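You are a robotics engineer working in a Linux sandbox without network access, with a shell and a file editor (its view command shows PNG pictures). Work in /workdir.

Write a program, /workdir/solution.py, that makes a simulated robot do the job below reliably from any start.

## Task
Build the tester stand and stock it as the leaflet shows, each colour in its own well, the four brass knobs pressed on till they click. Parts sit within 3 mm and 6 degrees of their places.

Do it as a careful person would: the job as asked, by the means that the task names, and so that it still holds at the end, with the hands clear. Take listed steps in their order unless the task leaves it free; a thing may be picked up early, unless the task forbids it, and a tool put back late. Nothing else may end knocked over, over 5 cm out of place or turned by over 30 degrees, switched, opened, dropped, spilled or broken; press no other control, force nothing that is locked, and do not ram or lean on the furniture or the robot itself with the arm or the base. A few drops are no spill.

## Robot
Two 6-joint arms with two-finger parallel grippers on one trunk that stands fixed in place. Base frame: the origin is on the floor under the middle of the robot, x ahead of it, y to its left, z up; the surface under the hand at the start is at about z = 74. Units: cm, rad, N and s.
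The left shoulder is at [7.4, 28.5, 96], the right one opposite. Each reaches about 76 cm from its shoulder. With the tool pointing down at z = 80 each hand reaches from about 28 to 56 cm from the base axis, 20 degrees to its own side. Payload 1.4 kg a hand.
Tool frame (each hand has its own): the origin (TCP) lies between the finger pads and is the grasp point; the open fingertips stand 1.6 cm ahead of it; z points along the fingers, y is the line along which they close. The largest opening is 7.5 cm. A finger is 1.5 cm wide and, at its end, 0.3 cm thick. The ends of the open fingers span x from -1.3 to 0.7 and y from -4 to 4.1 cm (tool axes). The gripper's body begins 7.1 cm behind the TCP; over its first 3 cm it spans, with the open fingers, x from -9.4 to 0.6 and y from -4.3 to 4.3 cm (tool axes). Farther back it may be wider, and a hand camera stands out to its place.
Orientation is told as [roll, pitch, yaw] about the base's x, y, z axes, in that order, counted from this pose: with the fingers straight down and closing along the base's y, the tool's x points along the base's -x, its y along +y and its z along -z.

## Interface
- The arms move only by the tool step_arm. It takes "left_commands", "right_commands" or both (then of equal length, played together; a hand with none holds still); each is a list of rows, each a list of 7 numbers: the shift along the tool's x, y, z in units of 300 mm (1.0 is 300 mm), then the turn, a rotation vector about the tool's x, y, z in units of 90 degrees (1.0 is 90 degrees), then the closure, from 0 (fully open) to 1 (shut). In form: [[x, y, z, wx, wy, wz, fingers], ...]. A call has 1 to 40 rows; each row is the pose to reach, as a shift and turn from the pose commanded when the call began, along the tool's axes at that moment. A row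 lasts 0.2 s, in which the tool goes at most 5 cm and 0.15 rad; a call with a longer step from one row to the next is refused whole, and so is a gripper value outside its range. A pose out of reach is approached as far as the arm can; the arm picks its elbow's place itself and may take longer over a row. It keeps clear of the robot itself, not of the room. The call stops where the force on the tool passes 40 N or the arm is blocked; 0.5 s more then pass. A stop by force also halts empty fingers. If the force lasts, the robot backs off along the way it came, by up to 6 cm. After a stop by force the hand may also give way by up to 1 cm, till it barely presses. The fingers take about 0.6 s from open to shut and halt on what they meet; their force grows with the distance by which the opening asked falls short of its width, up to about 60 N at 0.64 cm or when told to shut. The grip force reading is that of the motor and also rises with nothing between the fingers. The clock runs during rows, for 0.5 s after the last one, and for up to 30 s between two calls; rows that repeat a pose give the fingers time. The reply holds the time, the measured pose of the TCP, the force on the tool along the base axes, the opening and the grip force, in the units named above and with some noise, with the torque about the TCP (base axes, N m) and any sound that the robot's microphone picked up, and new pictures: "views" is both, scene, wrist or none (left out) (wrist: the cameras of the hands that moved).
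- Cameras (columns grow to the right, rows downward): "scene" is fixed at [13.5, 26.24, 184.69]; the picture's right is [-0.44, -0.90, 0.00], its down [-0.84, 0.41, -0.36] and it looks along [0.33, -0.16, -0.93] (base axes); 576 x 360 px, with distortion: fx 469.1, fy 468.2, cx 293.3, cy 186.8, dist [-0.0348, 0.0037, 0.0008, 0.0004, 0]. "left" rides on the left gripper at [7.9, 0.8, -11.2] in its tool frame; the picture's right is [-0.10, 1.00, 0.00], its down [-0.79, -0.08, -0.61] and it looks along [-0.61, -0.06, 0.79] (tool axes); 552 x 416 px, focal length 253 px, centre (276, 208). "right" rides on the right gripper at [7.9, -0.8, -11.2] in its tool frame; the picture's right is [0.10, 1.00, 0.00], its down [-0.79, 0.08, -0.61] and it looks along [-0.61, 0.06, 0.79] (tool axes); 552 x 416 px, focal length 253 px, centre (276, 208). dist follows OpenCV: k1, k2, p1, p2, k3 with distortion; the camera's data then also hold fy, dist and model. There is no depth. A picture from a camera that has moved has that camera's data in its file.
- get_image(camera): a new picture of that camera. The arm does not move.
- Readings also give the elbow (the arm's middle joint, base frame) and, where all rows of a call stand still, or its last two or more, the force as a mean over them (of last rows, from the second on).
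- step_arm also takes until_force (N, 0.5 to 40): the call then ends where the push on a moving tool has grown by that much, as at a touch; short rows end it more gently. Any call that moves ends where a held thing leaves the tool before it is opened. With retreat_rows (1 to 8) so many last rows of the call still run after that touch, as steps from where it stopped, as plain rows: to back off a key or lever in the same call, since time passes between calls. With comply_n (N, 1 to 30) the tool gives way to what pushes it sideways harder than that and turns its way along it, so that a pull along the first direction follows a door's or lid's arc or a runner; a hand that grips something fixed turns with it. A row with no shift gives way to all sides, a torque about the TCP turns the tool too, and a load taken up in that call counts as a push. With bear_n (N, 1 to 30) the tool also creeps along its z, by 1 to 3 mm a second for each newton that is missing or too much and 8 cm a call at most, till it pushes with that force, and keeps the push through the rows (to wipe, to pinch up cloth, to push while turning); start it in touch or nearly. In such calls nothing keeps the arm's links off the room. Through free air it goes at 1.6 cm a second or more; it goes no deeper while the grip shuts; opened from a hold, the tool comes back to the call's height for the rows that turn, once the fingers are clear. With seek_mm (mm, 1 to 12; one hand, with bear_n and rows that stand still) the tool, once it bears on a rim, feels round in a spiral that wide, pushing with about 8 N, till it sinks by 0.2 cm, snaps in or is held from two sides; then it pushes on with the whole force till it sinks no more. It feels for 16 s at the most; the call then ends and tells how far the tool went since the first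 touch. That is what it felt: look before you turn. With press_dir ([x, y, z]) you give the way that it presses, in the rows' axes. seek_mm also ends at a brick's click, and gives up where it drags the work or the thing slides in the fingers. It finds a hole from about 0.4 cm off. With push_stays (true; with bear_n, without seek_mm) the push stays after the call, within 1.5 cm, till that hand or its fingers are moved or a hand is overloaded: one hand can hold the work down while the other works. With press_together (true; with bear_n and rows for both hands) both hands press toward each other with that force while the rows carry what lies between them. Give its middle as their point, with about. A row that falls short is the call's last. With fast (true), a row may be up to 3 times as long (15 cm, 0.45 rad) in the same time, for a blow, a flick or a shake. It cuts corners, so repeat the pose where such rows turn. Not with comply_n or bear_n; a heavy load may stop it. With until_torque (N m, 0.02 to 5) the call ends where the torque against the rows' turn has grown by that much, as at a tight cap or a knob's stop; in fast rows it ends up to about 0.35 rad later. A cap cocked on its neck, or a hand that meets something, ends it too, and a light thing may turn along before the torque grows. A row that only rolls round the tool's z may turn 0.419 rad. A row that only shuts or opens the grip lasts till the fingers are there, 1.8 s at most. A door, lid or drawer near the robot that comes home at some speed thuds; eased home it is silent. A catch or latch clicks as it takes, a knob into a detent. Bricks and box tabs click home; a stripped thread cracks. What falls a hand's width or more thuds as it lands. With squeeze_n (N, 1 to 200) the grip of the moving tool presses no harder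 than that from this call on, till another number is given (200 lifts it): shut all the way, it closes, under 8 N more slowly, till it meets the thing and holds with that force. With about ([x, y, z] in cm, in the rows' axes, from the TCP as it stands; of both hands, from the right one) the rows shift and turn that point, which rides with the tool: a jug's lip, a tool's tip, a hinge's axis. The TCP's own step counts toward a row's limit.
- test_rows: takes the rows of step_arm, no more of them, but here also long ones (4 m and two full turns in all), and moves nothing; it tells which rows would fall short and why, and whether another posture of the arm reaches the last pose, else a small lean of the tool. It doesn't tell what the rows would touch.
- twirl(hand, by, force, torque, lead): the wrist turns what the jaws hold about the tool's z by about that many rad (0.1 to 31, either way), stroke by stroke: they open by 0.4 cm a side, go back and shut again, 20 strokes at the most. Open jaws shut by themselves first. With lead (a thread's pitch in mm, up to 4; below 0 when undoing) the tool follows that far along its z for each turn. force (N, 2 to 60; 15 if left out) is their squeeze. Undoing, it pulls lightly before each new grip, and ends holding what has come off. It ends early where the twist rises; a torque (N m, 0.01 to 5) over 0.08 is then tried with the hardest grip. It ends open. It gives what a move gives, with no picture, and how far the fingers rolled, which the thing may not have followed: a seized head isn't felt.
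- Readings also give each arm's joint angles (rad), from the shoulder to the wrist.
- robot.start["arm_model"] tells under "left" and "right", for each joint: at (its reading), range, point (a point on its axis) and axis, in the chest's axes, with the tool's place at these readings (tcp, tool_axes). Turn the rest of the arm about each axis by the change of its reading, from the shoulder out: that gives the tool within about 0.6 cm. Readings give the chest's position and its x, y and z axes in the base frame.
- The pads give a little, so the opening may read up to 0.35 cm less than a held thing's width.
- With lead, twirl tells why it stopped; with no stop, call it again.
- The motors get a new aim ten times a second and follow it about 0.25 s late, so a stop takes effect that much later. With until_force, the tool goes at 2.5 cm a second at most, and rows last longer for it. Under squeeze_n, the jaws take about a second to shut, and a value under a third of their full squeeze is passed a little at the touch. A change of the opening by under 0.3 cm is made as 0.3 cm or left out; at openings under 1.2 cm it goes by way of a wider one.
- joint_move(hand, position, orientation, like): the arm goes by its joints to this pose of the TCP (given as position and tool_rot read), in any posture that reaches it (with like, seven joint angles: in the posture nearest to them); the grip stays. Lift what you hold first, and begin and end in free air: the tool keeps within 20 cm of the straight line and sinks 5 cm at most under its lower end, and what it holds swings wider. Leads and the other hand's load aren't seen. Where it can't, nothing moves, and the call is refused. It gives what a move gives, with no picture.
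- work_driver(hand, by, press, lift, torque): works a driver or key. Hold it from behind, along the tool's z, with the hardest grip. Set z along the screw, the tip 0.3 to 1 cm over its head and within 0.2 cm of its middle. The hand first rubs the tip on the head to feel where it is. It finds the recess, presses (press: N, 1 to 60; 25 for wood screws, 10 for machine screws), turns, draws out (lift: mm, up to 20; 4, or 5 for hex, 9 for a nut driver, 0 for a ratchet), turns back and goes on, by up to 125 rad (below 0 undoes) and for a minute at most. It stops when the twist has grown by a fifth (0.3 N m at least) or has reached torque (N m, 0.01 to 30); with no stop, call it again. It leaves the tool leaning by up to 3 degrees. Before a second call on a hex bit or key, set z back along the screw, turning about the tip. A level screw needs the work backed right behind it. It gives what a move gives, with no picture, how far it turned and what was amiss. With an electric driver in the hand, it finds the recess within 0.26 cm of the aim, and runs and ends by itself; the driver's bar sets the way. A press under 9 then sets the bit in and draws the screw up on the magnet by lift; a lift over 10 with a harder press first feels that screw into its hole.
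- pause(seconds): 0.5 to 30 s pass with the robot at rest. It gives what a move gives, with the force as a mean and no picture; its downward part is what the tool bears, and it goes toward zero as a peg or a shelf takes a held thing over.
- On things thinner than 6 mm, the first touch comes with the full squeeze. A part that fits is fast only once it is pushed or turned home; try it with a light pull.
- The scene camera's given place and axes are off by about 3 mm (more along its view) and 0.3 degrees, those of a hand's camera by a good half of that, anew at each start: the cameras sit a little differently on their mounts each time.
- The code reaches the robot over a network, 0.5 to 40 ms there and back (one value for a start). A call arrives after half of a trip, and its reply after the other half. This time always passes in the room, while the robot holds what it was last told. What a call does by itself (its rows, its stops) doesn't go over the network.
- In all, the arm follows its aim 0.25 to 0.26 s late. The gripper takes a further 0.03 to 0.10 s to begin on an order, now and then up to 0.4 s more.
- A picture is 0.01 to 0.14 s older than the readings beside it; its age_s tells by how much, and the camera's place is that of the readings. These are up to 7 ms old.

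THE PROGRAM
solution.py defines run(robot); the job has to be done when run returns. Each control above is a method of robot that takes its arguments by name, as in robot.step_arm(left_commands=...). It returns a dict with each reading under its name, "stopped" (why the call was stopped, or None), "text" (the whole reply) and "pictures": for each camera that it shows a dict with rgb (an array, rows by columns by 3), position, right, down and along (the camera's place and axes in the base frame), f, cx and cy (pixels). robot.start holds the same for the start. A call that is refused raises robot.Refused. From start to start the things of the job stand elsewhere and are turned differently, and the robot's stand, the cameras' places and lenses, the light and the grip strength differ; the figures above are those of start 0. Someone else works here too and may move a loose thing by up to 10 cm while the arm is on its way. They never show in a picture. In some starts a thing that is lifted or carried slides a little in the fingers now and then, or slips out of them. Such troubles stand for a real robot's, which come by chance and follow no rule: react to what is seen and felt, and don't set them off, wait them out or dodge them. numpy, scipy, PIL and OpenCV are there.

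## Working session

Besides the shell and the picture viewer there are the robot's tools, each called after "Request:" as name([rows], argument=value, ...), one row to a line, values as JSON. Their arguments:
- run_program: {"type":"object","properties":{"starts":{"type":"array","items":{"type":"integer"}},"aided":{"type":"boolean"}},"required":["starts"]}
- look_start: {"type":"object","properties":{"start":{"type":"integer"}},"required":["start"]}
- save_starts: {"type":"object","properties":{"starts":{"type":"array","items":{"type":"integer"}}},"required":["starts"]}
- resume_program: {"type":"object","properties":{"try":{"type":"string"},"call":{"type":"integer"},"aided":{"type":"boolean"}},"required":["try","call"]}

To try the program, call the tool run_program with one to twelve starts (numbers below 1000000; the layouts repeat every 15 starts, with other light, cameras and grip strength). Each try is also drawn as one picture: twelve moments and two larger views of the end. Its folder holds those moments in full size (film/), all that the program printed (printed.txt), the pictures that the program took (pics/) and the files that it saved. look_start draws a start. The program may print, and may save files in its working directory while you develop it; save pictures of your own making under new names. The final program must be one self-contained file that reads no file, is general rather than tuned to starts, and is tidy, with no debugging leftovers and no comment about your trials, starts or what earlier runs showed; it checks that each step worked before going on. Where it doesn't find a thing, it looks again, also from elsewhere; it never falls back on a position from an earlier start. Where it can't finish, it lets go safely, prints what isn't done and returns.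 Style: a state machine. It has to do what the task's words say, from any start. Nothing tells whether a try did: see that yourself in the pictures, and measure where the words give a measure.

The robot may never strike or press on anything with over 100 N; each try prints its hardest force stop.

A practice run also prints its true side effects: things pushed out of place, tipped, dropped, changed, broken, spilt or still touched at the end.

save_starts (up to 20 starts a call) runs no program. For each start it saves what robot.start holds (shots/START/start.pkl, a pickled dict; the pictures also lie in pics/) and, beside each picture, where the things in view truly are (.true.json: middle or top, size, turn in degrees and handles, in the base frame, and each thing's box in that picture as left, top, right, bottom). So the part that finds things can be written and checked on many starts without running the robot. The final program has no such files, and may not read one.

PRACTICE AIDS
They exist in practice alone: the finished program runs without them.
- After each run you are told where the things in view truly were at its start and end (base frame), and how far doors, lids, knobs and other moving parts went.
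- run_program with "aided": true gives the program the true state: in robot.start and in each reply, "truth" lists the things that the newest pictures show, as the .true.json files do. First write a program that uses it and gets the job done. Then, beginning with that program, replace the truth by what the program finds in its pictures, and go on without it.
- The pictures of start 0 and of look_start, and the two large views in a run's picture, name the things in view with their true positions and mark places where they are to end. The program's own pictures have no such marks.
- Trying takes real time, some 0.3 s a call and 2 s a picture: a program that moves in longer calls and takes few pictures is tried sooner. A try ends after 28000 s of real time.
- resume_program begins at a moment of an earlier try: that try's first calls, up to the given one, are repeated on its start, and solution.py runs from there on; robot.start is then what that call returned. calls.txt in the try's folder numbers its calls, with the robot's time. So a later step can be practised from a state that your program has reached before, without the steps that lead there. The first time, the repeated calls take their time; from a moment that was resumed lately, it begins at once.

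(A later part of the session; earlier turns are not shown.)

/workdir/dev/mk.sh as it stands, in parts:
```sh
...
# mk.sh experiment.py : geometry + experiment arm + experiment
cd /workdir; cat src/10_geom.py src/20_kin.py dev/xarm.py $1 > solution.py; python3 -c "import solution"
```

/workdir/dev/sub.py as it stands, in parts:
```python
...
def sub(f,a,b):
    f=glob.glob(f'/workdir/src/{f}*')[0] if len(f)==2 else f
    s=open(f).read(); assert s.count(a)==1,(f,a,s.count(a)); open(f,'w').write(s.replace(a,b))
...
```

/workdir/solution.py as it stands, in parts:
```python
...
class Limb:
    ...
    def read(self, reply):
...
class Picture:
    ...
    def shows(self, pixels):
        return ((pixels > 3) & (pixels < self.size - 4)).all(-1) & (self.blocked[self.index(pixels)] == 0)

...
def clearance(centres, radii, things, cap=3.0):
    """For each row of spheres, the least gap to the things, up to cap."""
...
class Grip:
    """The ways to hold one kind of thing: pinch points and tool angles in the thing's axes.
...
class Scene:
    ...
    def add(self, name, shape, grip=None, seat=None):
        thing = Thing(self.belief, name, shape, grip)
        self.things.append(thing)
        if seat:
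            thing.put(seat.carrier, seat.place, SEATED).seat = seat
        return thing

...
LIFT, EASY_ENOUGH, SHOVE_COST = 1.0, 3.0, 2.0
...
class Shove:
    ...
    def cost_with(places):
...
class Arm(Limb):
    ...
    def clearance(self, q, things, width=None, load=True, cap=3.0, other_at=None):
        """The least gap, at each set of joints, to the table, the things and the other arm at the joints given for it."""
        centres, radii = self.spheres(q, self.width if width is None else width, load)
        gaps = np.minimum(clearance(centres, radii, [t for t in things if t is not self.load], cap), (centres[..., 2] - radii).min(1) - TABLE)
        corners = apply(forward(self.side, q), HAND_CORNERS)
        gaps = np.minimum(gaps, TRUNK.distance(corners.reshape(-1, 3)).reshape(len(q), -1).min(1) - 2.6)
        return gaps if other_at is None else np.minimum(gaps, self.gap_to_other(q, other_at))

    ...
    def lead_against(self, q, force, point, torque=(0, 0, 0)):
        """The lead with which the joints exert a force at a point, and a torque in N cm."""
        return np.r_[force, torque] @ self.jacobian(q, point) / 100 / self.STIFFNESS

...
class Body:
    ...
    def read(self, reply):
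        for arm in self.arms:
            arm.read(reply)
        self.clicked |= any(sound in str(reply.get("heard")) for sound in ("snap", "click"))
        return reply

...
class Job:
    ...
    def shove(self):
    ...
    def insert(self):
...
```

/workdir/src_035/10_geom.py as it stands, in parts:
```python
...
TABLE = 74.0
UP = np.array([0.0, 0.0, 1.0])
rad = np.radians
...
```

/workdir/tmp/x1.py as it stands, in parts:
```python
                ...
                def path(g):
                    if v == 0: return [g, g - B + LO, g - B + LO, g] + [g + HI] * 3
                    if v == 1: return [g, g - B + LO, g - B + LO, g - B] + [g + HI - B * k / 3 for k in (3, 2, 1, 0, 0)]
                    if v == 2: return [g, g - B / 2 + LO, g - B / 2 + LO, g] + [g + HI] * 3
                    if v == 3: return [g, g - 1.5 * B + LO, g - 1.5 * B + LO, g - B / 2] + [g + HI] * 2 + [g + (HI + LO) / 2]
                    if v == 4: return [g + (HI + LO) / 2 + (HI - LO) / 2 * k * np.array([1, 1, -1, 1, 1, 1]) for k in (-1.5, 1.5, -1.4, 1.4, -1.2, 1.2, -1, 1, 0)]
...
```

```bash
cd /workdir && cat src/30_shapes.py src/32_parts.py; python3 dev/build.py final; awk '{ if (length($0)>140) n++ } END {print n, "lines > 140"}' solution.py; wc solution.py
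```

```text
# ---------------------------------------------------------------- shapes of the things

def line(a, b, step=0.5):
    """Samples along a straight edge: rows of point and direction."""
    a, b = np.array(a, float), np.array(b, float)
    length = norm(b - a)
    trim = min(0.2, length / 3)
    at = np.linspace(trim, length - trim, max(2, int(length / step)))
    along = (b - a) / length
    return np.hstack([a + at[:, None] * along, np.tile(along, (len(at), 1))])


def outline(corners, step=0.5):
    return np.vstack([line(a, b, step) for a, b in zip(corners, corners[1:] + corners[:1])])


def oblong(x, y, z, half_x, half_y, step=0.5):
    return outline([(x + i * half_x, y + j * half_y, z) for i, j in ((-1, -1), (1, -1), (1, 1), (-1, 1))], step)


def ring(x, y, z, radius, count=20):
    a = np.arange(count) * 2 * np.pi / count
    return np.c_[x + radius * np.cos(a), y + radius * np.sin(a), z + 0 * a, -np.sin(a), np.cos(a), 0 * a]


def block(half_x, half_y, top, bottom=0.0, step=0.5):
    uprights = [line((x, y, bottom), (x, y, top), step) for x in (-half_x, half_x) for y in (-half_y, half_y)]
    return np.vstack([oblong(0, 0, z, half_x, half_y, step) for z in (bottom, top)] + uprights)


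class Shape:
    """Edges to look for, and solids that hide and obstruct, about the middle of a thing's underside.

    boxes: (x0, y0, z0, x1, y1, z1). rods: upright cylinders (x, y, radius, z0, z1).
    flanks: stretches of rod (the same five numbers) whose two sides show as edges. glass: rods that hide nothing.
    spots: for each colour, points that show it. crisp: the least share of its edges that a picture of it shows.
    lying: a round thing's pose on its side, with its top toward x.
    """

    def __init__(self, edges=(), boxes=(), rods=(), flanks=(), glass=(), spots=None, crisp=0.75):
        self.edges = np.vstack(edges) if len(edges) else np.zeros((0, 6))
        self.boxes = np.array(boxes, float).reshape(-1, 6)
        self.rods = np.array(rods, float).reshape(-1, 5)
        self.flanks = np.array(flanks, float).reshape(-1, 5)
        self.all_rods = np.vstack([self.rods, np.reshape(glass, (-1, 5))])
        self.spots, self.crisp = spots or {}, crisp
        around = [(x - r, y - r, z0, x + r, y + r, z1) for x, y, r, z0, z1 in self.all_rods]
        corners = np.vstack([self.boxes, np.reshape(around, (-1, 6))]).reshape(-1, 3)
        self.low, self.high = corners.min(0), corners.max(0)
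        self.middle = (self.low + self.high) / 2
        self.lying = shift(-self.middle[2], 0, self.high[0]) @ frame(rot_y(np.pi / 2))

    def edges_from(self, eye):
        found = [self.edges]
        for x, y, radius, z0, z1 in self.flanks:
            to_eye = eye[:2] - (x, y)
            turn = np.arccos(min(1.0, radius / norm(to_eye)))
            for a in np.arctan2(to_eye[1], to_eye[0]) + np.array([turn, -turn]):
                px, py = x + radius * np.cos(a), y + radius * np.sin(a)
                found.append(line((px, py, z0 - 0.1), (px, py, z1 + 0.1), 0.15))
        return np.vstack(found)

    def hides(self, points, eye, inset=0.06):
        ray = points - eye
        ray[np.abs(ray) < 1e-9] = 1e-9
        hidden = np.zeros(len(points), bool)
        for box in self.boxes:
            a, b = (box[:3] + inset - eye) / ray, (box[3:] - inset - eye) / ray
            enter, leave = np.minimum(a, b).max(1), np.maximum(a, b).min(1)
            hidden |= (enter < leave) & (enter < 1) & (leave > 0)
        for x, y, radius, z0, z1 in self.rods:
            start = eye[:2] - (x, y)
            a, b = (ray[:, :2] ** 2).sum(1), ray[:, :2] @ start
            root = np.sqrt(np.maximum(b * b - a * (start @ start - (radius - inset) ** 2), 0))
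            low, high = (z0 + inset - eye[2]) / ray[:, 2], (z1 - inset - eye[2]) / ray[:, 2]
            enter = np.maximum((-b - root) / a, np.minimum(low, high))
            leave = np.minimum((-b + root) / a, np.maximum(low, high))
            hidden |= (enter < leave) & (enter < 1) & (leave > 0)
        return hidden

    def distance(self, points):
        """How far each point is from the solids; below zero inside."""
        least = np.full(len(points), np.inf)
        for box in self.boxes:
            gap = np.maximum(box[:3] - points, points - box[3:])
            least = np.minimum(least, norm(np.maximum(gap, 0), axis=1) + np.minimum(gap.max(1), 0))
        for x, y, radius, z0, z1 in self.all_rods:
            gap = np.c_[norm(points[:, :2] - (x, y), axis=1) - radius, np.maximum(z0 - points[:, 2], points[:, 2] - z1)]
            least = np.minimum(least, norm(np.maximum(gap, 0), axis=1) + np.minimum(gap.max(1), 0))
        return least


def slab(half_x, half_y, height):
    return -half_x, -half_y, 0, half_x, half_y, height



def wells(x, ys, z, radius, count=20):
    return [ring(x, y, z - 0.04, radius, count) for y in ys]


def lattice(xs, ys, zs):
    return np.column_stack(grid(xs, ys, zs))


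def stepped_panel():
    profile = [(-5.5, 0), (5.5, 0), (5.5, HIGH_STEP), (-0.1, HIGH_STEP), (-0.1, LOW_STEP), (-5.5, LOW_STEP)]
    edges = [outline([(x, y, z) for x, z in profile]) for y in (-0.6, 0.6)]
    edges += [line((x, -0.6, z), (x, 0.6, z), 0.3) for x, z in profile]
    edges += [ring(x, 0, z, 0.29, 10) for x, z in PINS]
    return Shape(edges, [slab(5.5, 0.6, LOW_STEP), (-0.1, -0.6, 0, 5.5, 0.6, HIGH_STEP)],
                 [(x, 0, 0.3, z, z + PIN) for x, z in PINS], [(x, 0, 0.29, z + 0.1, z + PIN - 0.3) for x, z in PINS],
                 spots={"shaded walnut": np.vstack([lattice((-4, -1), 0, 3), lattice((1, 4), 0, 7.5)])})


def tester_bottle(colour):
    rings = ((8.24, 0.86, 16), (6.3, 0.86, 16), (3.81, 1.565, 24), (1.98, 1.565, 24), (0.98, 1.29, 20))
    return Shape([ring(0, 0, *r) for r in rings], rods=[(0, 0, 0.85, 5.5, 8.2), (0, 0, 1.3, 1.0, 5.3), (0, 0, 1.57, 1.98, 3.81)],
                 flanks=[(0, 0, 0.86, 6.5, 8.0), (0, 0, 1.29, 4.0, 4.9), (0, 0, 1.565, 2.1, 3.7)],
                 glass=[(0, 0, 1.54, 0, 5.9)], spots={colour: lattice(0, (-0.4, 0.4), (3.9, 6.0, 7.0, 8.0))}, crisp=0.58)


def printed_leaflet():
    rules = [line((0, -20.1, z), (0, 20.1, z), 1.5) for z in (9.45, 18.25, 27.0)]
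    sheet = outline([(0, -21.05, 0), (0, 21.05, 0), (0, 21.05, 30.1), (0, -21.05, 30.1)], 1.0)
    plan = outline([(0, -7.4, 1.15), (0, -17.85, 1.15), (0, -17.85, 8.0), (0, -7.4, 8.0)], 0.3)
    return Shape([sheet, plan] + rules, [(0, -21.05, 0, 0.3, 21.05, 30.1)],
                 spots={"print": lattice(0, (-8.2, -11.4, -13.8, -16.2), (1.6, 3.2))})


BASE_TOP, SHELF_TOP, RACK_TOP, TRAY_TOP = 2.4, 1.4, 2.0, 1.8
SLOT_X, SIDE_YS, WELL_YS = 3.0, (12.5, -12.5), (7.0, 0.0, -7.0)
FRONT_ROW_X, JAR_Y, HOLDER_YS = -6.6, 9.0, (-10.0, -6.0, -2.0, 2.0)
LOW_STEP, HIGH_STEP, PIN = 4.6, 9.0, 2.2
PINS = ((-2.85, LOW_STEP), (2.25, HIGH_STEP))
UPPER_HOLE_X, UPPER_WELL_X, BOARD_SLOT_X = -0.5, -0.72, 1.9
POCKET_YS, TRAY_YS = (-11.55, -6.05), (6.75, 2.25, -2.25, -6.75)
PANEL_DEPTH, BOARD_DEPTH, WELL_DEPTH, JAR_DEPTH, PEG = 1.6, 1.1, 0.9, 0.8, 1.2
PLAN_DOTS = [(0, y, z) for z in (6.35, 4.6) for y in (-10.15, -12.6, -15.08)]
BLANK_PAPER = (0, -6.3, 5.5)

BASE = Shape([block(9.8, 15.0, BASE_TOP, 0.3)] + wells(FRONT_ROW_X, [JAR_Y], BASE_TOP, 2.19, 24)
             + [oblong(SLOT_X, y, BASE_TOP - 0.03, 5.57, 0.67) for y in SIDE_YS]
             + wells(FRONT_ROW_X, HOLDER_YS, BASE_TOP, 0.31, 8), [slab(9.8, 15.0, BASE_TOP)],
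             spots={"walnut": lattice((-8.8, -3.5, 3, 8.8), (-14, -7, 0, 7, 14), BASE_TOP)})
PANEL = stepped_panel()
SHELF_SPOTS = {"maple": lattice((-1.6, 0.8), (-13.5, -10, -3.5, 3.5, 10, 13.5), SHELF_TOP)}
PLAIN_SHELF = Shape([block(2.5, 14.5, SHELF_TOP)] + wells(0, SIDE_YS, SHELF_TOP, 0.35, 10) + wells(0, WELL_YS, SHELF_TOP, 1.63),
                    [slab(2.5, 14.5, SHELF_TOP)], spots=SHELF_SPOTS)
SLOTTED_SHELF = Shape([block(2.8, 14.5, SHELF_TOP), oblong(BOARD_SLOT_X, 0, SHELF_TOP - 0.03, 0.25, 8.08)]
                      + wells(UPPER_HOLE_X, SIDE_YS, SHELF_TOP, 0.35, 10) + wells(UPPER_WELL_X, WELL_YS, SHELF_TOP, 1.63),
                      [slab(2.8, 14.5, SHELF_TOP)], spots=SHELF_SPOTS)
BOARD = Shape([block(0.2, 8.0, 12.5)], [slab(0.2, 8.0, 12.5)], spots={"maroon": lattice(-0.2, (-7, -2.5, 2.5, 7), (2.6, 5, 7, 11.8))})
RACK = Shape([block(6.3, 13.25, RACK_TOP)] + [oblong(0, y, RACK_TOP - 0.03, 5.6, 0.7) for y in POCKET_YS],
             [slab(6.3, 13.25, RACK_TOP)], spots={"grey": lattice(-5, (-2, 3, 8, 12), RACK_TOP)}, crisp=0.7)
TRAY = Shape([block(4.2, 9.0, TRAY_TOP)], [slab(4.2, 9.0, TRAY_TOP)],
             spots={"grey": lattice((-3.4, 0.5), (-8.3, -4.5, 0, 4.5, 8.3), TRAY_TOP)}, crisp=0.68)
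KNOB = Shape([ring(0, 0, 0, 0.675, 28), ring(0, 0, 1.74, 0.59, 20)], rods=[(0, 0, 0.68, 0, 1.75)],
             flanks=[(0, 0, 0.675, 0.1, 1.0), (0, 0, 0.66, 1.3, 1.6)], spots={"brass": lattice(0, 0, (0.5, 1.2))})
HOLDER = Shape([ring(0, 0, PEG, 0.6, 24), ring(0, 0, 3.4, 0.6, 24)] + [line((0, y, 3.8), (0, y, 8.4), 0.3) for y in (-0.36, 0.36)],
               [(-0.07, -0.35, 3.4, 0.07, 0.35, 8.4)], [(0, 0, 0.6, PEG, 3.4), (0, 0, 0.28, 0, PEG)],
               [(0, 0, 0.6, PEG + 0.1, 3.3), (0, 0, 0.27, 0.3, PEG - 0.1)], spots={"grey": lattice(0, 0, (1.8, 2.8))})
JAR = Shape([ring(0, 0, z, r, 24) for z, r in ((4.95, 2.04), (3.73, 2.07), (2.9, 2.1), (1.66, 2.1), (0.1, 2.05))],
            rods=[(0, 0, 2.08, 0, 5.0)], flanks=[(0, 0, 2.06, 0.4, 1.6), (0, 0, 2.07, 4.0, 4.7)],
            spots={"lid": lattice((-1, 1), (-1, 1), 4.95), "coffee": lattice(-1.9, (-0.8, 0, 0.8), (0.9, 3.3)),
                   "label": lattice(-1.95, (-0.8, 0, 0.8), 2.3)}, crisp=0.65)
STAND = Shape(boxes=[slab(9.8, 15.0, BASE_TOP), (-2.5, -14.5, 0, 8.6, 14.5, 8.5), (2.9, -14.5, 0, 8.6, 14.5, 13.0)])
LEAFLET = printed_leaflet()
EASEL = Shape(boxes=[(0.5, -21, 0, 15.0, 21, 0.5)], crisp=0.7)
2242 lines
5 lines > 140
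  2241  13194 109824 solution.py
```

```bash
cd /workdir && awk 'length($0)>140 {print FILENAME": "FNR": "$0}' src/*.py; tail -c 200 src/30_shapes.py | cat -A | tail -4; head -4 src/32_parts.py | cat -A
```

```text
src/50_plan.py: 157:             self.fallen = Grip(shape, np.add(points, 0.2 * UP), yaws, self.FALLEN_PITCHES, size, opening, squeeze, round_thing=True, low=True)
src/57_steps.py: 164:         if shove.grasp.cost < 6 and cost_with([poses[pick] for (poses, _), pick in zip(choices, picks)]) < min(present_cost - SHOVE_COST, 8):
src/60_arm.py: 51:         gaps = np.minimum(clearance(centres, radii, [t for t in things if t is not self.load], cap), (centres[..., 2] - radii).min(1) - TABLE)
src/60_arm.py: 214:         leads = [self.lead_against(goal, sideways * np.array([np.cos(a), np.sin(a), 0]), point, sideways * arm_length * np.sin(0.75 * a) * UP)
src/90_job.py: 44:     return np.r_[0.07, 0.07, 0.02, np.minimum([0.12 / y, 0.12 / x], rad(1.5)), rad(10) if thing.grip.round else min(0.05 / max(x, y), rad(2))]
$
def slab(half_x, half_y, height):$
    return -half_x, -half_y, 0, half_x, half_y, height$
$
$
$
def wells(x, ys, z, radius, count=20):$
    return [ring(x, y, z - 0.04, radius, count) for y in ys]$
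```

```bash
cd /workdir && python3 - <<'EOF'
import sys; sys.path.insert(0,'dev')
from sub import *
s=open('src/30_shapes.py').read().rstrip('\n')+'\n'; open('src/30_shapes.py','w').write(s)
s=open('src/10_geom.py').read()
open('src/10_geom.py','w').write('''"""Builds the tester stand and stocks it as the leaflet shows.

The hand cameras match edge models of the parts to their pictures, and one Kalman filter keeps the poses of parts, cameras and arms.
A state machine (Job, at the end) picks each part, lines it up with its seat by sight, eases it in and checks that it sits.
"""

'''+s)
sub('50','''            self.fallen = Grip(shape, np.add(points, 0.2 * UP), yaws, self.FALLEN_PITCHES, size, opening, squeeze, round_thing=True, low=True)
''','''            points_then = np.add(points, 0.2 * UP)
            self.fallen = Grip(shape, points_then, yaws, self.FALLEN_PITCHES, size, opening, squeeze, round_thing=True, low=True)
''')
sub('57','''        if shove.grasp.cost < 6 and cost_with([poses[pick] for (poses, _), pick in zip(choices, picks)]) < min(present_cost - SHOVE_COST, 8):
''','''        picked = [poses[pick] for (poses, _), pick in zip(choices, picks)]
        if shove.grasp.cost < 6 and cost_with(picked) < min(present_cost - SHOVE_COST, 8):
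''')
sub('60','''        gaps = np.minimum(clearance(centres, radii, [t for t in things if t is not self.load], cap), (centres[..., 2] - radii).min(1) - TABLE)
''','''        gaps = clearance(centres, radii, [t for t in things if t is not self.load], cap)
        gaps = np.minimum(gaps, (centres[..., 2] - radii).min(1) - TABLE)
''')
sub('60','''        leads = [self.lead_against(goal, sideways * np.array([np.cos(a), np.sin(a), 0]), point, sideways * arm_length * np.sin(0.75 * a) * UP)
''','''        leads = [sideways * self.lead_against(goal, (np.cos(a), np.sin(a), 0), point, arm_length * np.sin(0.75 * a) * UP)
''')
sub('90','''    return np.r_[0.07, 0.07, 0.02, np.minimum([0.12 / y, 0.12 / x], rad(1.5)), rad(10) if thing.grip.round else min(0.05 / max(x, y), rad(2))]
''','''    turn = rad(10) if thing.grip.round else min(0.05 / max(x, y), rad(2))
    return np.r_[0.07, 0.07, 0.02, np.minimum([0.12 / y, 0.12 / x], rad(1.5)), turn]
''')
EOF
python3 dev/build.py final; python3 -c "
import ast,re
s=open('solution.py').read(); t=ast.parse(s)
names=set()
for n in ast.walk(t):
    if isinstance(n,(ast.FunctionDef,ast.ClassDef)): names.add(n.name)
    if isinstance(n,ast.Name) and isinstance(n.ctx,ast.Store): names.add(n.id)
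    if isinstance(n,ast.Attribute) and isinstance(n.ctx,ast.Store): names.add(n.attr)
print([n for n in sorted(names) if len(re.findall(r'\b'+n+r'\b',s))<2])
"; grep -n "print(\|open(" solution.py; grep -n "#" solution.py | grep -v "# ------"; rm -rf src_040; cp -r src src_040
```

```text
2251 lines
['align', 'calibrate', 'carry', 'finish', 'give_up', 'inspect', 'plan_righting', 'press', 'put_back', 'read_leaflet', 'recover', 'release', 'search', 'straighten', 'survey']
2186:        print(f"Giving up: {self.trouble}.")
2245:        print("Not done: " + ", ".join(undone) + "." if undone else "The stand is built and stocked.")
25:# Poses are 4 x 4 matrices in cm; most of these functions also take stacks of them.
126:# Joints: swing, shoulder, elbow, wrist pitch, wrist bend, roll; the same signs on both arms.
1189:            if thing.fallen:  # Its colours show less truly, so its edges have to be the plainer.
1819:    # ---- helpers
1972:    # ---- states
```

Request:
run_program(starts=[75,76,77,78,79,80,81,82,83,84,85,86], aided=false)

```text
start 75: the program ran to its end; ended at 1420 s after 723 calls; force stops 0; side effects: none; picture: runs/040_start75/film.png
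truly, at the start (base frame, cm): tester stand base middle [49.2, 1.0, 75.2], turned -96.0 degrees; stepped side panel middle [67.6, 29.9, 80.2], turned -75.0 degrees; stepped side panel middle [69.1, 24.6, 80.2], turned -75.0 degrees; plain shelf middle [32.0, 34.4, 74.7], turned -88.0 degrees; slotted shelf middle [52.0, 38.5, 74.7], turned -90.0 degrees; name board middle [63.4, 39.4, 80.6], turned -75.0 degrees; pink tester middle [46.4, -25.6, 78.1], turned 110.0 degrees; purple tester middle [37.1, -19.7, 78.1], turned -57.0 degrees; red tester middle [45.3, -32.1, 78.1], turned 172.0 degrees; green tester middle [37.8, -32.4, 78.1], turned 36.0 degrees; orange tester middle [48.3, -19.7, 78.1], turned 53.0 degrees; blue tester middle [36.7, -25.5, 78.1], turned -30.0 degrees; blotter holder middle [58.7, -21.5, 78.8], turned -91.0 degrees; blotter holder middle [58.6, -26.0, 78.8], turned -91.0 degrees; blotter holder middle [58.6, -30.5, 78.8], turned -91.0 degrees; blotter holder middle [58.5, -35.0, 78.8], turned -91.0 degrees
truly, at the end (base frame, cm): tester stand base middle [46.5, 2.5, 75.2], turned -93.0 degrees; stepped side panel middle [50.2, 14.9, 80.4], turned -93.0 degrees; stepped side panel middle [48.9, -10.1, 80.4], turned -93.0 degrees; plain shelf middle [46.7, 2.6, 80.1], turned -93.0 degrees; slotted shelf middle [52.2, 2.3, 84.5], turned -93.0 degrees; name board middle [54.1, 2.2, 90.3], turned -93.0 degrees; pink tester middle [47.0, 9.5, 84.0], turned 145.0 degrees; purple tester middle [46.6, 2.6, 84.0], turned -54.0 degrees; red tester middle [46.2, -4.4, 84.0], turned -170.0 degrees; green tester middle [51.9, 9.3, 88.4], turned -7.0 degrees; orange tester middle [51.6, 2.3, 88.4], turned 46.0 degrees; blue tester middle [51.2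, -4.7, 88.4], turned -77.0 degrees; blotter holder middle [39.4, -7.1, 79.4], turned -93.0 degrees; blotter holder middle [39.6, -3.1, 79.4], turned -92.0 degrees; blotter holder middle [39.8, 0.9, 79.4], turned -92.0 degrees; blotter holder middle [40.0, 4.9, 79.4], turned -92.0 degrees
The stand is built and stocked.

start 76: the program ran to its end; ended at 1706 s after 894 calls; force stops 0; side effects: none; picture: runs/040_start76/film.png
truly, at the start (base frame, cm): tester stand base middle [49.9, -9.6, 75.2], turned -90.0 degrees; stepped side panel middle [62.5, 21.3, 80.2], turned -102.0 degrees; stepped side panel middle [61.4, 15.9, 80.2], turned -102.0 degrees; plain shelf middle [33.6, 26.1, 74.7], turned -63.0 degrees; slotted shelf middle [49.3, 24.5, 74.7], turned -86.0 degrees; name board middle [63.1, 31.6, 80.6], turned -102.0 degrees; pink tester middle [47.2, -36.9, 78.1], turned 98.0 degrees; purple tester middle [36.3, -21.9, 78.1], turned -87.0 degrees; red tester middle [49.5, -45.6, 78.1], turned 176.0 degrees; green tester middle [32.5, -34.5, 78.1], turned 31.0 degrees; orange tester middle [34.0, -28.7, 78.1], turned 46.0 degrees; blue tester middle [27.1, -23.9, 78.1], turned -60.0 degrees; blotter holder middle [61.9, -33.2, 78.8], turned -100.0 degrees; blotter holder middle [61.2, -37.6, 78.8], turned -100.0 degrees; blotter holder middle [60.4, -42.0, 78.8], turned -100.0 degrees; blotter holder middle [59.6, -46.5, 78.8], turned -100.0 degrees
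truly, at the end (base frame, cm): tester stand base middle [47.9, -9.5, 75.2], turned -79.0 degrees; stepped side panel middle [48.5, 3.4, 80.4], turned -79.0 degrees; stepped side panel middle [53.2, -21.2, 80.4], turned -79.0 degrees; plain shelf middle [48.0, -9.5, 80.1], turned -79.0 degrees; slotted shelf middle [53.5, -8.4, 84.5], turned -79.0 degrees; name board middle [55.3, -8.1, 90.3], turned -79.0 degrees; pink tester middle [46.7, -2.7, 84.0], turned 119.0 degrees; purple tester middle [47.9, -9.5, 84.0], turned -80.0 degrees; red tester middle [49.2, -16.4, 84.0], turned -150.0 degrees; green tester middle [51.5, -1.7, 88.4], turned -152.0 degrees; orange tester middle [52.8, -8.6, 88.4], turned 117.0 degrees; blue tester middle [54.1, -15.4, 88.4], turned -142.0 degrees; blotter holder middle [43.2, -20.5, 79.4], turned -79.0 degrees; blotter holder middle [42.5, -16.6, 79.4], turned -79.0 degrees; blotter holder middle [41.8, -12.6, 79.4], turned -79.0 degrees; blotter holder middle [41.0, -8.7, 79.4], turned -78.0 degrees
The stand is built and stocked.

start 77: the program ran to its end; ended at 1450 s after 738 calls; force stops 0; side effects: none; picture: runs/040_start77/film.png
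truly, at the start (base frame, cm): tester stand base middle [46.2, 0.9, 75.2], turned -83.0 degrees; stepped side panel middle [63.9, 29.4, 80.2], turned -79.0 degrees; stepped side panel middle [65.0, 24.0, 80.2], turned -79.0 degrees; plain shelf middle [28.4, 34.0, 74.7], turned -118.0 degrees; slotted shelf middle [49.0, 36.6, 74.7], turned -90.0 degrees; name board middle [60.5, 39.2, 80.6], turned -79.0 degrees; pink tester middle [48.1, -25.4, 78.1], turned 112.0 degrees; purple tester middle [33.4, -20.3, 78.1], turned -86.0 degrees; red tester middle [51.2, -36.9, 78.1], turned -168.0 degrees; green tester middle [29.4, -32.5, 78.1], turned -13.0 degrees; orange tester middle [48.1, -19.2, 78.1], turned 75.0 degrees; blue tester middle [41.6, -22.1, 78.1], turned -40.0 degrees; blotter holder middle [61.4, -21.6, 78.8], turned -87.0 degrees; blotter holder middle [61.6, -26.1, 78.8], turned -87.0 degrees; blotter holder middle [61.9, -30.6, 78.8], turned -87.0 degrees; blotter holder middle [62.2, -35.1, 78.8], turned -87.0 degrees
truly, at the end (base frame, cm): tester stand base middle [46.2, 0.9, 75.2], turned -83.0 degrees; stepped side panel middle [47.8, 13.7, 80.4], turned -83.0 degrees; stepped side panel middle [50.7, -11.1, 80.4], turned -83.0 degrees; plain shelf middle [46.3, 1.0, 80.1], turned -83.0 degrees; slotted shelf middle [51.9, 1.7, 84.5], turned -83.0 degrees; name board middle [53.8, 1.9, 90.3], turned -83.0 degrees; pink tester middle [45.5, 8.0, 84.0], turned 142.0 degrees; purple tester middle [46.3, 0.9, 84.0], turned -119.0 degrees; red tester middle [47.1, -6.0, 84.0], turned -146.0 degrees; green tester middle [50.4, 8.5, 88.4], turned 38.0 degrees; orange tester middle [51.2, 1.6, 88.4], turned 73.0 degrees; blue tester middle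 [52.0, -5.4, 88.4], turned -46.0 degrees; blotter holder middle [40.8, -9.8, 79.4], turned -84.0 degrees; blotter holder middle [40.4, -5.9, 79.4], turned -83.0 degrees; blotter holder middle [39.9, -1.9, 79.4], turned -84.0 degrees; blotter holder middle [39.4, 2.1, 79.4], turned -81.0 degrees
The stand is built and stocked.

start 78: the program ran to its end; ended at 1561 s after 801 calls; force stops 0; side effects: none; picture: runs/040_start78/film.png
truly, at the start (base frame, cm): tester stand base middle [50.6, -7.6, 75.2], turned -92.0 degrees; stepped side panel middle [67.1, 17.4, 80.2], turned -80.0 degrees; stepped side panel middle [68.1, 12.0, 80.2], turned -80.0 degrees; plain shelf middle [34.5, 25.5, 74.7], turned -117.0 degrees; slotted shelf middle [50.6, 27.0, 74.7], turned -80.0 degrees; name board middle [63.9, 27.3, 80.6], turned -80.0 degrees; pink tester middle [48.7, -35.1, 78.1], turned 96.0 degrees; purple tester middle [34.3, -22.8, 78.1], turned -94.0 degrees; red tester middle [46.3, -42.0, 78.1], turned 165.0 degrees; green tester middle [28.6, -36.4, 78.1], turned -14.0 degrees; orange tester middle [45.6, -27.8, 78.1], turned 64.0 degrees; blue tester middle [42.9, -35.8, 78.1], turned -68.0 degrees; blotter holder middle [58.9, -32.3, 78.8], turned -88.0 degrees; blotter holder middle [59.0, -36.8, 78.8], turned -88.0 degrees; blotter holder middle [59.2, -41.3, 78.8], turned -88.0 degrees; blotter holder middle [59.3, -45.8, 78.8], turned -88.0 degrees
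truly, at the end (base frame, cm): tester stand base middle [48.4, -7.5, 75.2], turned -84.0 degrees; stepped side panel middle [50.1, 5.2, 80.4], turned -84.0 degrees; stepped side panel middle [52.7, -19.6, 80.4], turned -84.0 degrees; plain shelf middle [48.5, -7.6, 80.1], turned -84.0 degrees; slotted shelf middle [54.0, -6.9, 84.5], turned -84.0 degrees; name board middle [55.9, -6.8, 90.3], turned -84.0 degrees; pink tester middle [47.8, -0.6, 84.0], turned 138.0 degrees; purple tester middle [48.5, -7.5, 84.0], turned -106.0 degrees; red tester middle [49.2, -14.5, 84.0], turned -167.0 degrees; green tester middle [52.6, 0.0, 88.4], turned -73.0 degrees; orange tester middle [53.3, -7.0, 88.4], turned 62.0 degrees; blue tester middle [54.0, -14.0, 88.4], turned -43.0 degrees; blotter holder middle [42.9, -18.2, 79.4], turned -85.0 degrees; blotter holder middle [42.4, -14.2, 79.4], turned -84.0 degrees; blotter holder middle [42.0, -10.2, 79.4], turned -86.0 degrees; blotter holder middle [41.6, -6.2, 79.4], turned -82.0 degrees
The stand is built and stocked.

start 79: the program ran to its end; ended at 1340 s after 694 calls; force stops 0; side effects: none; picture: runs/040_start79/film.png
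truly, at the start (base frame, cm): tester stand base middle [48.7, -2.8, 75.2], turned -83.0 degrees; stepped side panel middle [70.9, 24.3, 80.2], turned -71.0 degrees; stepped side panel middle [72.8, 19.1, 80.2], turned -71.0 degrees; plain shelf middle [39.9, 32.1, 74.7], turned -99.0 degrees; slotted shelf middle [51.3, 30.6, 74.7], turned -94.0 degrees; name board middle [66.1, 33.5, 80.6], turned -71.0 degrees; pink tester middle [34.8, -23.6, 78.1], turned 103.0 degrees; purple tester middle [39.9, -24.8, 78.1], turned -84.0 degrees; red tester middle [49.3, -32.7, 78.1], turned 173.0 degrees; green tester middle [31.2, -35.2, 78.1], turned -4.0 degrees; orange tester middle [51.5, -27.0, 78.1], turned 51.0 degrees; blue tester middle [37.8, -31.7, 78.1], turned -13.0 degrees; blotter holder middle [62.0, -27.1, 78.8], turned -86.0 degrees; blotter holder middle [62.3, -31.6, 78.8], turned -86.0 degrees; blotter holder middle [62.6, -36.1, 78.8], turned -86.0 degrees; blotter holder middle [62.9, -40.6, 78.8], turned -86.0 degrees
truly, at the end (base frame, cm): tester stand base middle [45.5, -3.1, 75.2], turned -68.0 degrees; stepped side panel middle [43.7, 9.6, 80.4], turned -68.0 degrees; stepped side panel middle [52.9, -13.6, 80.4], turned -68.0 degrees; plain shelf middle [45.6, -3.1, 80.1], turned -68.0 degrees; slotted shelf middle [50.8, -1.0, 84.5], turned -68.0 degrees; name board middle [52.5, -0.3, 90.3], turned -68.0 degrees; pink tester middle [42.9, 3.4, 84.0], turned 133.0 degrees; purple tester middle [45.5, -3.0, 84.0], turned -73.0 degrees; red tester middle [48.1, -9.6, 84.0], turned -162.0 degrees; green tester middle [47.5, 5.2, 88.4], turned 109.0 degrees; orange tester middle [50.1, -1.2, 88.4], turned 75.0 degrees; blue tester middle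 [52.7, -7.8, 88.4], turned 34.0 degrees; blotter holder middle [43.1, -14.8, 79.4], turned -68.0 degrees; blotter holder middle [41.6, -11.1, 79.4], turned -68.0 degrees; blotter holder middle [40.1, -7.4, 79.4], turned -68.0 degrees; blotter holder middle [38.7, -3.7, 79.4], turned -67.0 degrees
The stand is built and stocked.

start 80: the program ran to its end; ended at 1354 s after 687 calls; force stops 0; side effects: none; picture: runs/040_start80/film.png
truly, at the start (base frame, cm): tester stand base middle [52.6, -3.5, 75.2], turned -86.0 degrees; stepped side panel middle [68.7, 24.1, 80.2], turned -67.0 degrees; stepped side panel middle [70.9, 19.0, 80.2], turned -67.0 degrees; plain shelf middle [31.6, 19.2, 74.7], turned -93.0 degrees; slotted shelf middle [49.1, 28.6, 74.7], turned -89.0 degrees; name board middle [63.3, 32.9, 80.6], turned -67.0 degrees; pink tester middle [46.8, -30.1, 78.1], turned 127.0 degrees; purple tester middle [31.4, -20.6, 78.1], turned -100.0 degrees; red tester middle [47.6, -38.5, 78.1], turned 154.0 degrees; green tester middle [37.2, -24.4, 78.1], turned 22.0 degrees; orange tester middle [46.7, -24.3, 78.1], turned 66.0 degrees; blue tester middle [31.9, -31.6, 78.1], turned -19.0 degrees; blotter holder middle [62.6, -25.7, 78.8], turned -110.0 degrees; blotter holder middle [61.0, -29.9, 78.8], turned -110.0 degrees; blotter holder middle [59.5, -34.1, 78.8], turned -110.0 degrees; blotter holder middle [58.0, -38.3, 78.8], turned -110.0 degrees
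truly, at the end (base frame, cm): tester stand base middle [50.1, -4.3, 75.2], turned -77.0 degrees; stepped side panel middle [50.4, 8.6, 80.4], turned -77.0 degrees; stepped side panel middle [55.8, -15.8, 80.4], turned -78.0 degrees; plain shelf middle [50.2, -4.2, 80.1], turned -77.0 degrees; slotted shelf middle [55.7, -3.0, 84.5], turned -77.0 degrees; name board middle [57.6, -2.6, 90.3], turned -77.0 degrees; pink tester middle [48.6, 2.6, 84.0], turned 168.0 degrees; purple tester middle [50.2, -4.2, 84.0], turned -71.0 degrees; red tester middle [51.7, -11.1, 84.0], turned -170.0 degrees; green tester middle [53.5, 3.6, 88.4], turned 72.0 degrees; orange tester middle [55.0, -3.2, 88.4], turned 77.0 degrees; blue tester middle [56.5, -10.0, 88.4], turned 84.0 degrees; blotter holder middle [45.8, -15.5, 79.4], turned -77.0 degrees; blotter holder middle [45.0, -11.6, 79.4], turned -76.0 degrees; blotter holder middle [44.1, -7.7, 79.4], turned -76.0 degrees; blotter holder middle [43.2, -3.8, 79.4], turned -79.0 degrees
The stand is built and stocked.

start 81: the program ran to its end; ended at 1547 s after 777 calls; force stops 0; side effects: none; picture: runs/040_start81/film.png
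truly, at the start (base frame, cm): tester stand base middle [45.4, -2.8, 75.2], turned -91.0 degrees; stepped side panel middle [64.0, 20.0, 80.2], turned -91.0 degrees; stepped side panel middle [63.9, 14.5, 80.2], turned -91.0 degrees; plain shelf middle [35.9, 31.2, 74.7], turned -100.0 degrees; slotted shelf middle [51.8, 34.0, 74.7], turned -87.0 degrees; name board middle [62.6, 30.3, 80.6], turned -91.0 degrees; pink tester middle [47.0, -29.7, 78.1], turned 108.0 degrees; purple tester middle [33.3, -22.3, 78.1], turned -101.0 degrees; red tester middle [45.7, -38.5, 78.1], turned 172.0 degrees; green tester middle [33.6, -38.2, 78.1], turned -11.0 degrees; orange tester middle [40.7, -24.4, 78.1], turned 84.0 degrees; blue tester middle [40.0, -30.4, 78.1], turned -36.0 degrees; blotter holder middle [58.2, -26.8, 78.8], turned -79.0 degrees; blotter holder middle [59.0, -31.3, 78.8], turned -79.0 degrees; blotter holder middle [59.9, -35.7, 78.8], turned -79.0 degrees; blotter holder middle [60.8, -40.1, 78.8], turned -79.0 degrees
truly, at the end (base frame, cm): tester stand base middle [45.4, -2.7, 75.2], turned -91.0 degrees; stepped side panel middle [48.7, 9.7, 80.4], turned -91.0 degrees; stepped side panel middle [48.3, -15.3, 80.4], turned -91.0 degrees; plain shelf middle [45.5, -2.8, 80.1], turned -91.0 degrees; slotted shelf middle [51.1, -2.8, 84.5], turned -91.0 degrees; name board middle [53.0, -2.9, 90.3], turned -91.0 degrees; pink tester middle [45.6, 4.2, 84.0], turned 140.0 degrees; purple tester middle [45.5, -2.8, 84.0], turned -105.0 degrees; red tester middle [45.4, -9.8, 84.0], turned -178.0 degrees; green tester middle [50.5, 4.2, 88.4], turned 81.0 degrees; orange tester middle [50.4, -2.8, 88.4], turned 94.0 degrees; blue tester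 middle [50.3, -9.8, 88.4], turned -29.0 degrees; blotter holder middle [38.6, -12.7, 79.4], turned -92.0 degrees; blotter holder middle [38.7, -8.6, 79.4], turned -90.0 degrees; blotter holder middle [38.8, -4.7, 79.4], turned -91.0 degrees; blotter holder middle [38.8, -0.7, 79.4], turned -90.0 degrees
The stand is built and stocked.

start 82: the program ran to its end; ended at 1709 s after 871 calls; force stops 0; side effects: none; picture: runs/040_start82/film.png
truly, at the start (base frame, cm): tester stand base middle [46.2, 0.6, 75.2], turned -95.0 degrees; stepped side panel middle [68.5, 28.6, 80.2], turned -93.0 degrees; stepped side panel middle [68.2, 23.1, 80.2], turned -93.0 degrees; plain shelf middle [36.3, 38.0, 74.7], turned -113.0 degrees; slotted shelf middle [54.2, 37.6, 74.7], turned -100.0 degrees; name board middle [67.5, 39.0, 80.6], turned -93.0 degrees; pink tester middle [47.4, -25.8, 78.1], turned 106.0 degrees; purple tester middle [34.4, -20.6, 78.1], turned -75.0 degrees; red tester middle [47.8, -31.9, 78.1], turned 162.0 degrees; green tester middle [29.2, -29.1, 78.1], turned 6.0 degrees; orange tester middle [43.6, -19.4, 78.1], turned 89.0 degrees; blue tester middle [41.7, -30.2, 78.1], turned -40.0 degrees; blotter holder middle [58.5, -20.5, 78.8], turned -81.0 degrees; blotter holder middle [59.2, -24.9, 78.8], turned -81.0 degrees; blotter holder middle [59.9, -29.4, 78.8], turned -81.0 degrees; blotter holder middle [60.6, -33.8, 78.8], turned -81.0 degrees
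truly, at the end (base frame, cm): tester stand base middle [43.8, 0.6, 75.2], turned -87.0 degrees; stepped side panel middle [46.2, 13.3, 80.4], turned -87.0 degrees; stepped side panel middle [47.5, -11.7, 80.4], turned -87.0 degrees; plain shelf middle [43.9, 0.7, 80.1], turned -87.0 degrees; slotted shelf middle [49.5, 1.0, 84.5], turned -87.0 degrees; name board middle [51.4, 1.1, 90.3], turned -87.0 degrees; pink tester middle [43.5, 7.7, 84.0], turned 143.0 degrees; purple tester middle [43.8, 0.6, 84.0], turned -86.0 degrees; red tester middle [44.2, -6.4, 84.0], turned -170.0 degrees; green tester middle [48.5, 7.9, 88.4], turned 68.0 degrees; orange tester middle [48.7, 0.9, 88.4], turned 78.0 degrees; blue tester middle [49.1, -6.1, 88.4], turned -39.0 degrees; blotter holder middle [37.7, -9.7, 79.4], turned -83.0 degrees; blotter holder middle [37.5, -5.7, 79.4], turned -85.0 degrees; blotter holder middle [37.3, -1.7, 79.4], turned -89.0 degrees; blotter holder middle [37.1, 2.3, 79.4], turned -87.0 degrees
The stand is built and stocked.

start 83: the program ran to its end; ended at 1567 s after 791 calls; force stops 0; side effects: none; picture: runs/040_start83/film.png
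truly, at the start (base frame, cm): tester stand base middle [47.0, -8.1, 75.2], turned -87.0 degrees; stepped side panel middle [65.0, 20.3, 80.2], turned -77.0 degrees; stepped side panel middle [66.3, 14.9, 80.2], turned -77.0 degrees; plain shelf middle [34.5, 26.2, 74.7], turned -99.0 degrees; slotted shelf middle [48.3, 27.9, 74.7], turned -91.0 degrees; name board middle [61.3, 30.0, 80.6], turned -77.0 degrees; pink tester middle [48.9, -35.4, 78.1], turned 99.0 degrees; purple tester middle [32.1, -23.4, 78.1], turned -58.0 degrees; red tester middle [48.7, -41.5, 78.1], turned -162.0 degrees; green tester middle [28.0, -32.1, 78.1], turned 39.0 degrees; orange tester middle [41.7, -28.1, 78.1], turned 82.0 degrees; blue tester middle [39.5, -35.4, 78.1], turned -34.0 degrees; blotter holder middle [62.3, -29.3, 78.8], turned -85.0 degrees; blotter holder middle [62.6, -33.8, 78.8], turned -85.0 degrees; blotter holder middle [63.0, -38.2, 78.8], turned -85.0 degrees; blotter holder middle [63.4, -42.7, 78.8], turned -85.0 degrees
truly, at the end (base frame, cm): tester stand base middle [44.1, -7.2, 75.2], turned -81.0 degrees; stepped side panel middle [45.0, 5.6, 80.4], turned -81.0 degrees; stepped side panel middle [49.1, -19.1, 80.4], turned -81.0 degrees; plain shelf middle [44.2, -7.2, 80.1], turned -80.0 degrees; slotted shelf middle [49.7, -6.3, 84.5], turned -81.0 degrees; name board middle [51.6, -6.1, 90.3], turned -81.0 degrees; pink tester middle [43.0, -0.3, 84.0], turned 114.0 degrees; purple tester middle [44.1, -7.2, 84.0], turned -86.0 degrees; red tester middle [45.3, -14.1, 84.0], turned -126.0 degrees; green tester middle [47.9, 0.4, 88.4], turned 110.0 degrees; orange tester middle [49.0, -6.5, 88.4], turned 87.0 degrees; blue tester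 middle [50.1, -13.4, 88.4], turned -35.0 degrees; blotter holder middle [39.2, -18.2, 79.4], turned -80.0 degrees; blotter holder middle [38.5, -14.2, 79.4], turned -80.0 degrees; blotter holder middle [37.9, -10.3, 79.4], turned -79.0 degrees; blotter holder middle [37.2, -6.3, 79.4], turned -80.0 degrees
The stand is built and stocked.

start 84: the program ran to its end; ended at 1793 s after 843 calls; force stops 0; side effects: none; picture: runs/040_start84/film.png
truly, at the start (base frame, cm): tester stand base middle [45.5, -4.2, 75.2], turned -93.0 degrees; stepped side panel middle [65.5, 22.8, 80.2], turned -89.0 degrees; stepped side panel middle [65.7, 17.3, 80.2], turned -89.0 degrees; plain shelf middle [34.5, 32.1, 74.7], turned -110.0 degrees; slotted shelf middle [51.6, 28.2, 74.7], turned -80.0 degrees; name board middle [63.8, 33.1, 80.6], turned -89.0 degrees; pink tester middle [46.8, -30.0, 78.1], turned 112.0 degrees; purple tester middle [35.2, -24.7, 78.1], turned -90.0 degrees; red tester middle [47.8, -37.7, 78.1], turned 161.0 degrees; green tester middle [40.7, -36.6, 78.1], turned 7.0 degrees; orange tester middle [47.6, -23.9, 78.1], turned 50.0 degrees; blue tester middle [29.3, -19.4, 78.1], turned -74.0 degrees; blotter holder middle [61.6, -28.5, 78.8], turned -102.0 degrees; blotter holder middle [60.6, -32.9, 78.8], turned -102.0 degrees; blotter holder middle [59.7, -37.4, 78.8], turned -102.0 degrees; blotter holder middle [58.8, -41.8, 78.8], turned -102.0 degrees
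truly, at the end (base frame, cm): tester stand base middle [45.5, -4.2, 75.2], turned -93.0 degrees; stepped side panel middle [49.3, 8.1, 80.4], turned -93.0 degrees; stepped side panel middle [47.8, -16.8, 80.4], turned -93.0 degrees; plain shelf middle [45.6, -4.2, 80.1], turned -93.0 degrees; slotted shelf middle [51.2, -4.5, 84.5], turned -93.0 degrees; name board middle [53.2, -4.7, 90.3], turned -93.0 degrees; pink tester middle [46.0, 2.8, 84.0], turned 140.0 degrees; purple tester middle [45.5, -4.2, 84.0], turned -97.0 degrees; red tester middle [45.1, -11.2, 84.0], turned -174.0 degrees; green tester middle [51.0, 2.6, 88.4], turned 68.0 degrees; orange tester middle [50.5, -4.5, 88.4], turned 37.0 degrees; blue tester middle [50.1, -11.5, 88.4], turned -21.0 degrees; blotter holder middle [38.4, -13.8, 79.4], turned -91.0 degrees; blotter holder middle [38.5, -9.8, 79.4], turned -93.0 degrees; blotter holder middle [38.8, -5.8, 79.4], turned -93.0 degrees; blotter holder middle [39.0, -1.9, 79.4], turned -94.0 degrees
Giving up: the name board isn't to be seen.
Not done: the name board.

start 85: the program ran to its end; ended at 1382 s after 687 calls; force stops 0; side effects: none; picture: runs/040_start85/film.png
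truly, at the start (base frame, cm): tester stand base middle [47.6, -3.8, 75.2], turned -96.0 degrees; stepped side panel middle [72.5, 19.9, 80.2], turned -88.0 degrees; stepped side panel middle [72.6, 14.4, 80.2], turned -88.0 degrees; plain shelf middle [37.0, 30.0, 74.7], turned -72.0 degrees; slotted shelf middle [55.8, 31.8, 74.7], turned -98.0 degrees; name board middle [70.6, 30.1, 80.6], turned -88.0 degrees; pink tester middle [47.8, -31.6, 78.1], turned 116.0 degrees; purple tester middle [31.0, -20.9, 78.1], turned -73.0 degrees; red tester middle [34.0, -38.6, 78.1], turned 168.0 degrees; green tester middle [31.6, -32.3, 78.1], turned -2.0 degrees; orange tester middle [43.8, -23.8, 78.1], turned 37.0 degrees; blue tester middle [41.0, -33.9, 78.1], turned -35.0 degrees; blotter holder middle [59.6, -24.1, 78.8], turned -84.0 degrees; blotter holder middle [60.1, -28.6, 78.8], turned -84.0 degrees; blotter holder middle [60.6, -33.1, 78.8], turned -84.0 degrees; blotter holder middle [61.1, -37.5, 78.8], turned -84.0 degrees
truly, at the end (base frame, cm): tester stand base middle [43.7, -3.2, 75.2], turned -75.0 degrees; stepped side panel middle [43.4, 9.7, 80.4], turned -75.0 degrees; stepped side panel middle [49.8, -14.5, 80.4], turned -75.0 degrees; plain shelf middle [43.7, -3.2, 80.1], turned -75.0 degrees; slotted shelf middle [49.2, -1.8, 84.5], turned -75.0 degrees; name board middle [51.0, -1.3, 90.3], turned -75.0 degrees; pink tester middle [41.9, 3.6, 84.0], turned 133.0 degrees; purple tester middle [43.7, -3.1, 84.0], turned -36.0 degrees; red tester middle [45.5, -9.9, 84.0], turned -113.0 degrees; green tester middle [46.7, 4.9, 88.4], turned 104.0 degrees; orange tester middle [48.5, -2.0, 88.4], turned 39.0 degrees; blue tester middle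 [50.3, -8.7, 88.4], turned -8.0 degrees; blotter holder middle [39.8, -14.6, 79.4], turned -75.0 degrees; blotter holder middle [38.9, -10.7, 79.4], turned -74.0 degrees; blotter holder middle [37.8, -6.8, 79.4], turned -75.0 degrees; blotter holder middle [36.7, -3.0, 79.4], turned -77.0 degrees
The stand is built and stocked.

start 86: the program ran to its end; ended at 1388 s after 710 calls; force stops 0; side effects: none; picture: runs/040_start86/film.png
truly, at the start (base frame, cm): tester stand base middle [51.4, -8.1, 75.2], turned -94.0 degrees; stepped side panel middle [66.8, 18.0, 80.2], turned -87.0 degrees; stepped side panel middle [67.1, 12.5, 80.2], turned -87.0 degrees; plain shelf middle [31.0, 23.4, 74.7], turned -107.0 degrees; slotted shelf middle [49.6, 26.6, 74.7], turned -87.0 degrees; name board middle [64.7, 28.2, 80.6], turned -87.0 degrees; pink tester middle [46.4, -35.6, 78.1], turned 120.0 degrees; purple tester middle [36.9, -30.2, 78.1], turned -89.0 degrees; red tester middle [50.3, -46.6, 78.1], turned 180.0 degrees; green tester middle [30.0, -31.1, 78.1], turned 16.0 degrees; orange tester middle [48.6, -29.1, 78.1], turned 81.0 degrees; blue tester middle [27.3, -23.1, 78.1], turned -3.0 degrees; blotter holder middle [62.9, -33.3, 78.8], turned -97.0 degrees; blotter holder middle [62.4, -37.8, 78.8], turned -97.0 degrees; blotter holder middle [61.8, -42.2, 78.8], turned -97.0 degrees; blotter holder middle [61.3, -46.7, 78.8], turned -97.0 degrees
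truly, at the end (base frame, cm): tester stand base middle [48.1, -7.0, 75.2], turned -81.0 degrees; stepped side panel middle [49.2, 5.8, 80.4], turned -81.0 degrees; stepped side panel middle [53.1, -18.9, 80.4], turned -81.0 degrees; plain shelf middle [48.2, -7.0, 80.1], turned -81.0 degrees; slotted shelf middle [53.8, -6.1, 84.5], turned -81.0 degrees; name board middle [55.7, -5.8, 90.3], turned -81.0 degrees; pink tester middle [47.1, -0.1, 84.0], turned 134.0 degrees; purple tester middle [48.2, -7.0, 84.0], turned -82.0 degrees; red tester middle [49.3, -13.9, 84.0], turned -135.0 degrees; green tester middle [51.9, 0.7, 88.4], turned -52.0 degrees; orange tester middle [53.1, -6.2, 88.4], turned 90.0 degrees; blue tester middle [54.2, -13.2, 88.4], turned -99.0 degrees; blotter holder middle [43.2, -18.0, 79.4], turned -82.0 degrees; blotter holder middle [42.6, -14.0, 79.4], turned -79.0 degrees; blotter holder middle [41.9, -10.1, 79.4], turned -82.0 degrees; blotter holder middle [41.3, -6.1, 79.4], turned -81.0 degrees
The stand is built and stocked.
```

```bash
cd /workdir; ls runs/040_start84 runs/040_start84/film; ls runs/040_start84/pics | wc -l; head -5 runs/040_start84/calls.txt; python3 -c "
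import cv2; print(cv2.imread('runs/040_start84/film.png').shape)"
```

```text
runs/040_start84:
calls.txt
film
film.png
pics
printed.txt
solution.py

runs/040_start84/film:
00_0s.png
01_57s.png
02_110s.png
03_157s.png
04_252s.png
05_407s.png
06_626s.png
07_820s.png
08_1022s.png
09_1196s.png
10_1473s.png
11_1793s.png
662
1 0.8 s joint_move
2 4.3 s step_arm
3 5.0 s joint_move
4 7.2 s step_arm
5 7.9 s step_arm
(1000, 1280, 3)
```

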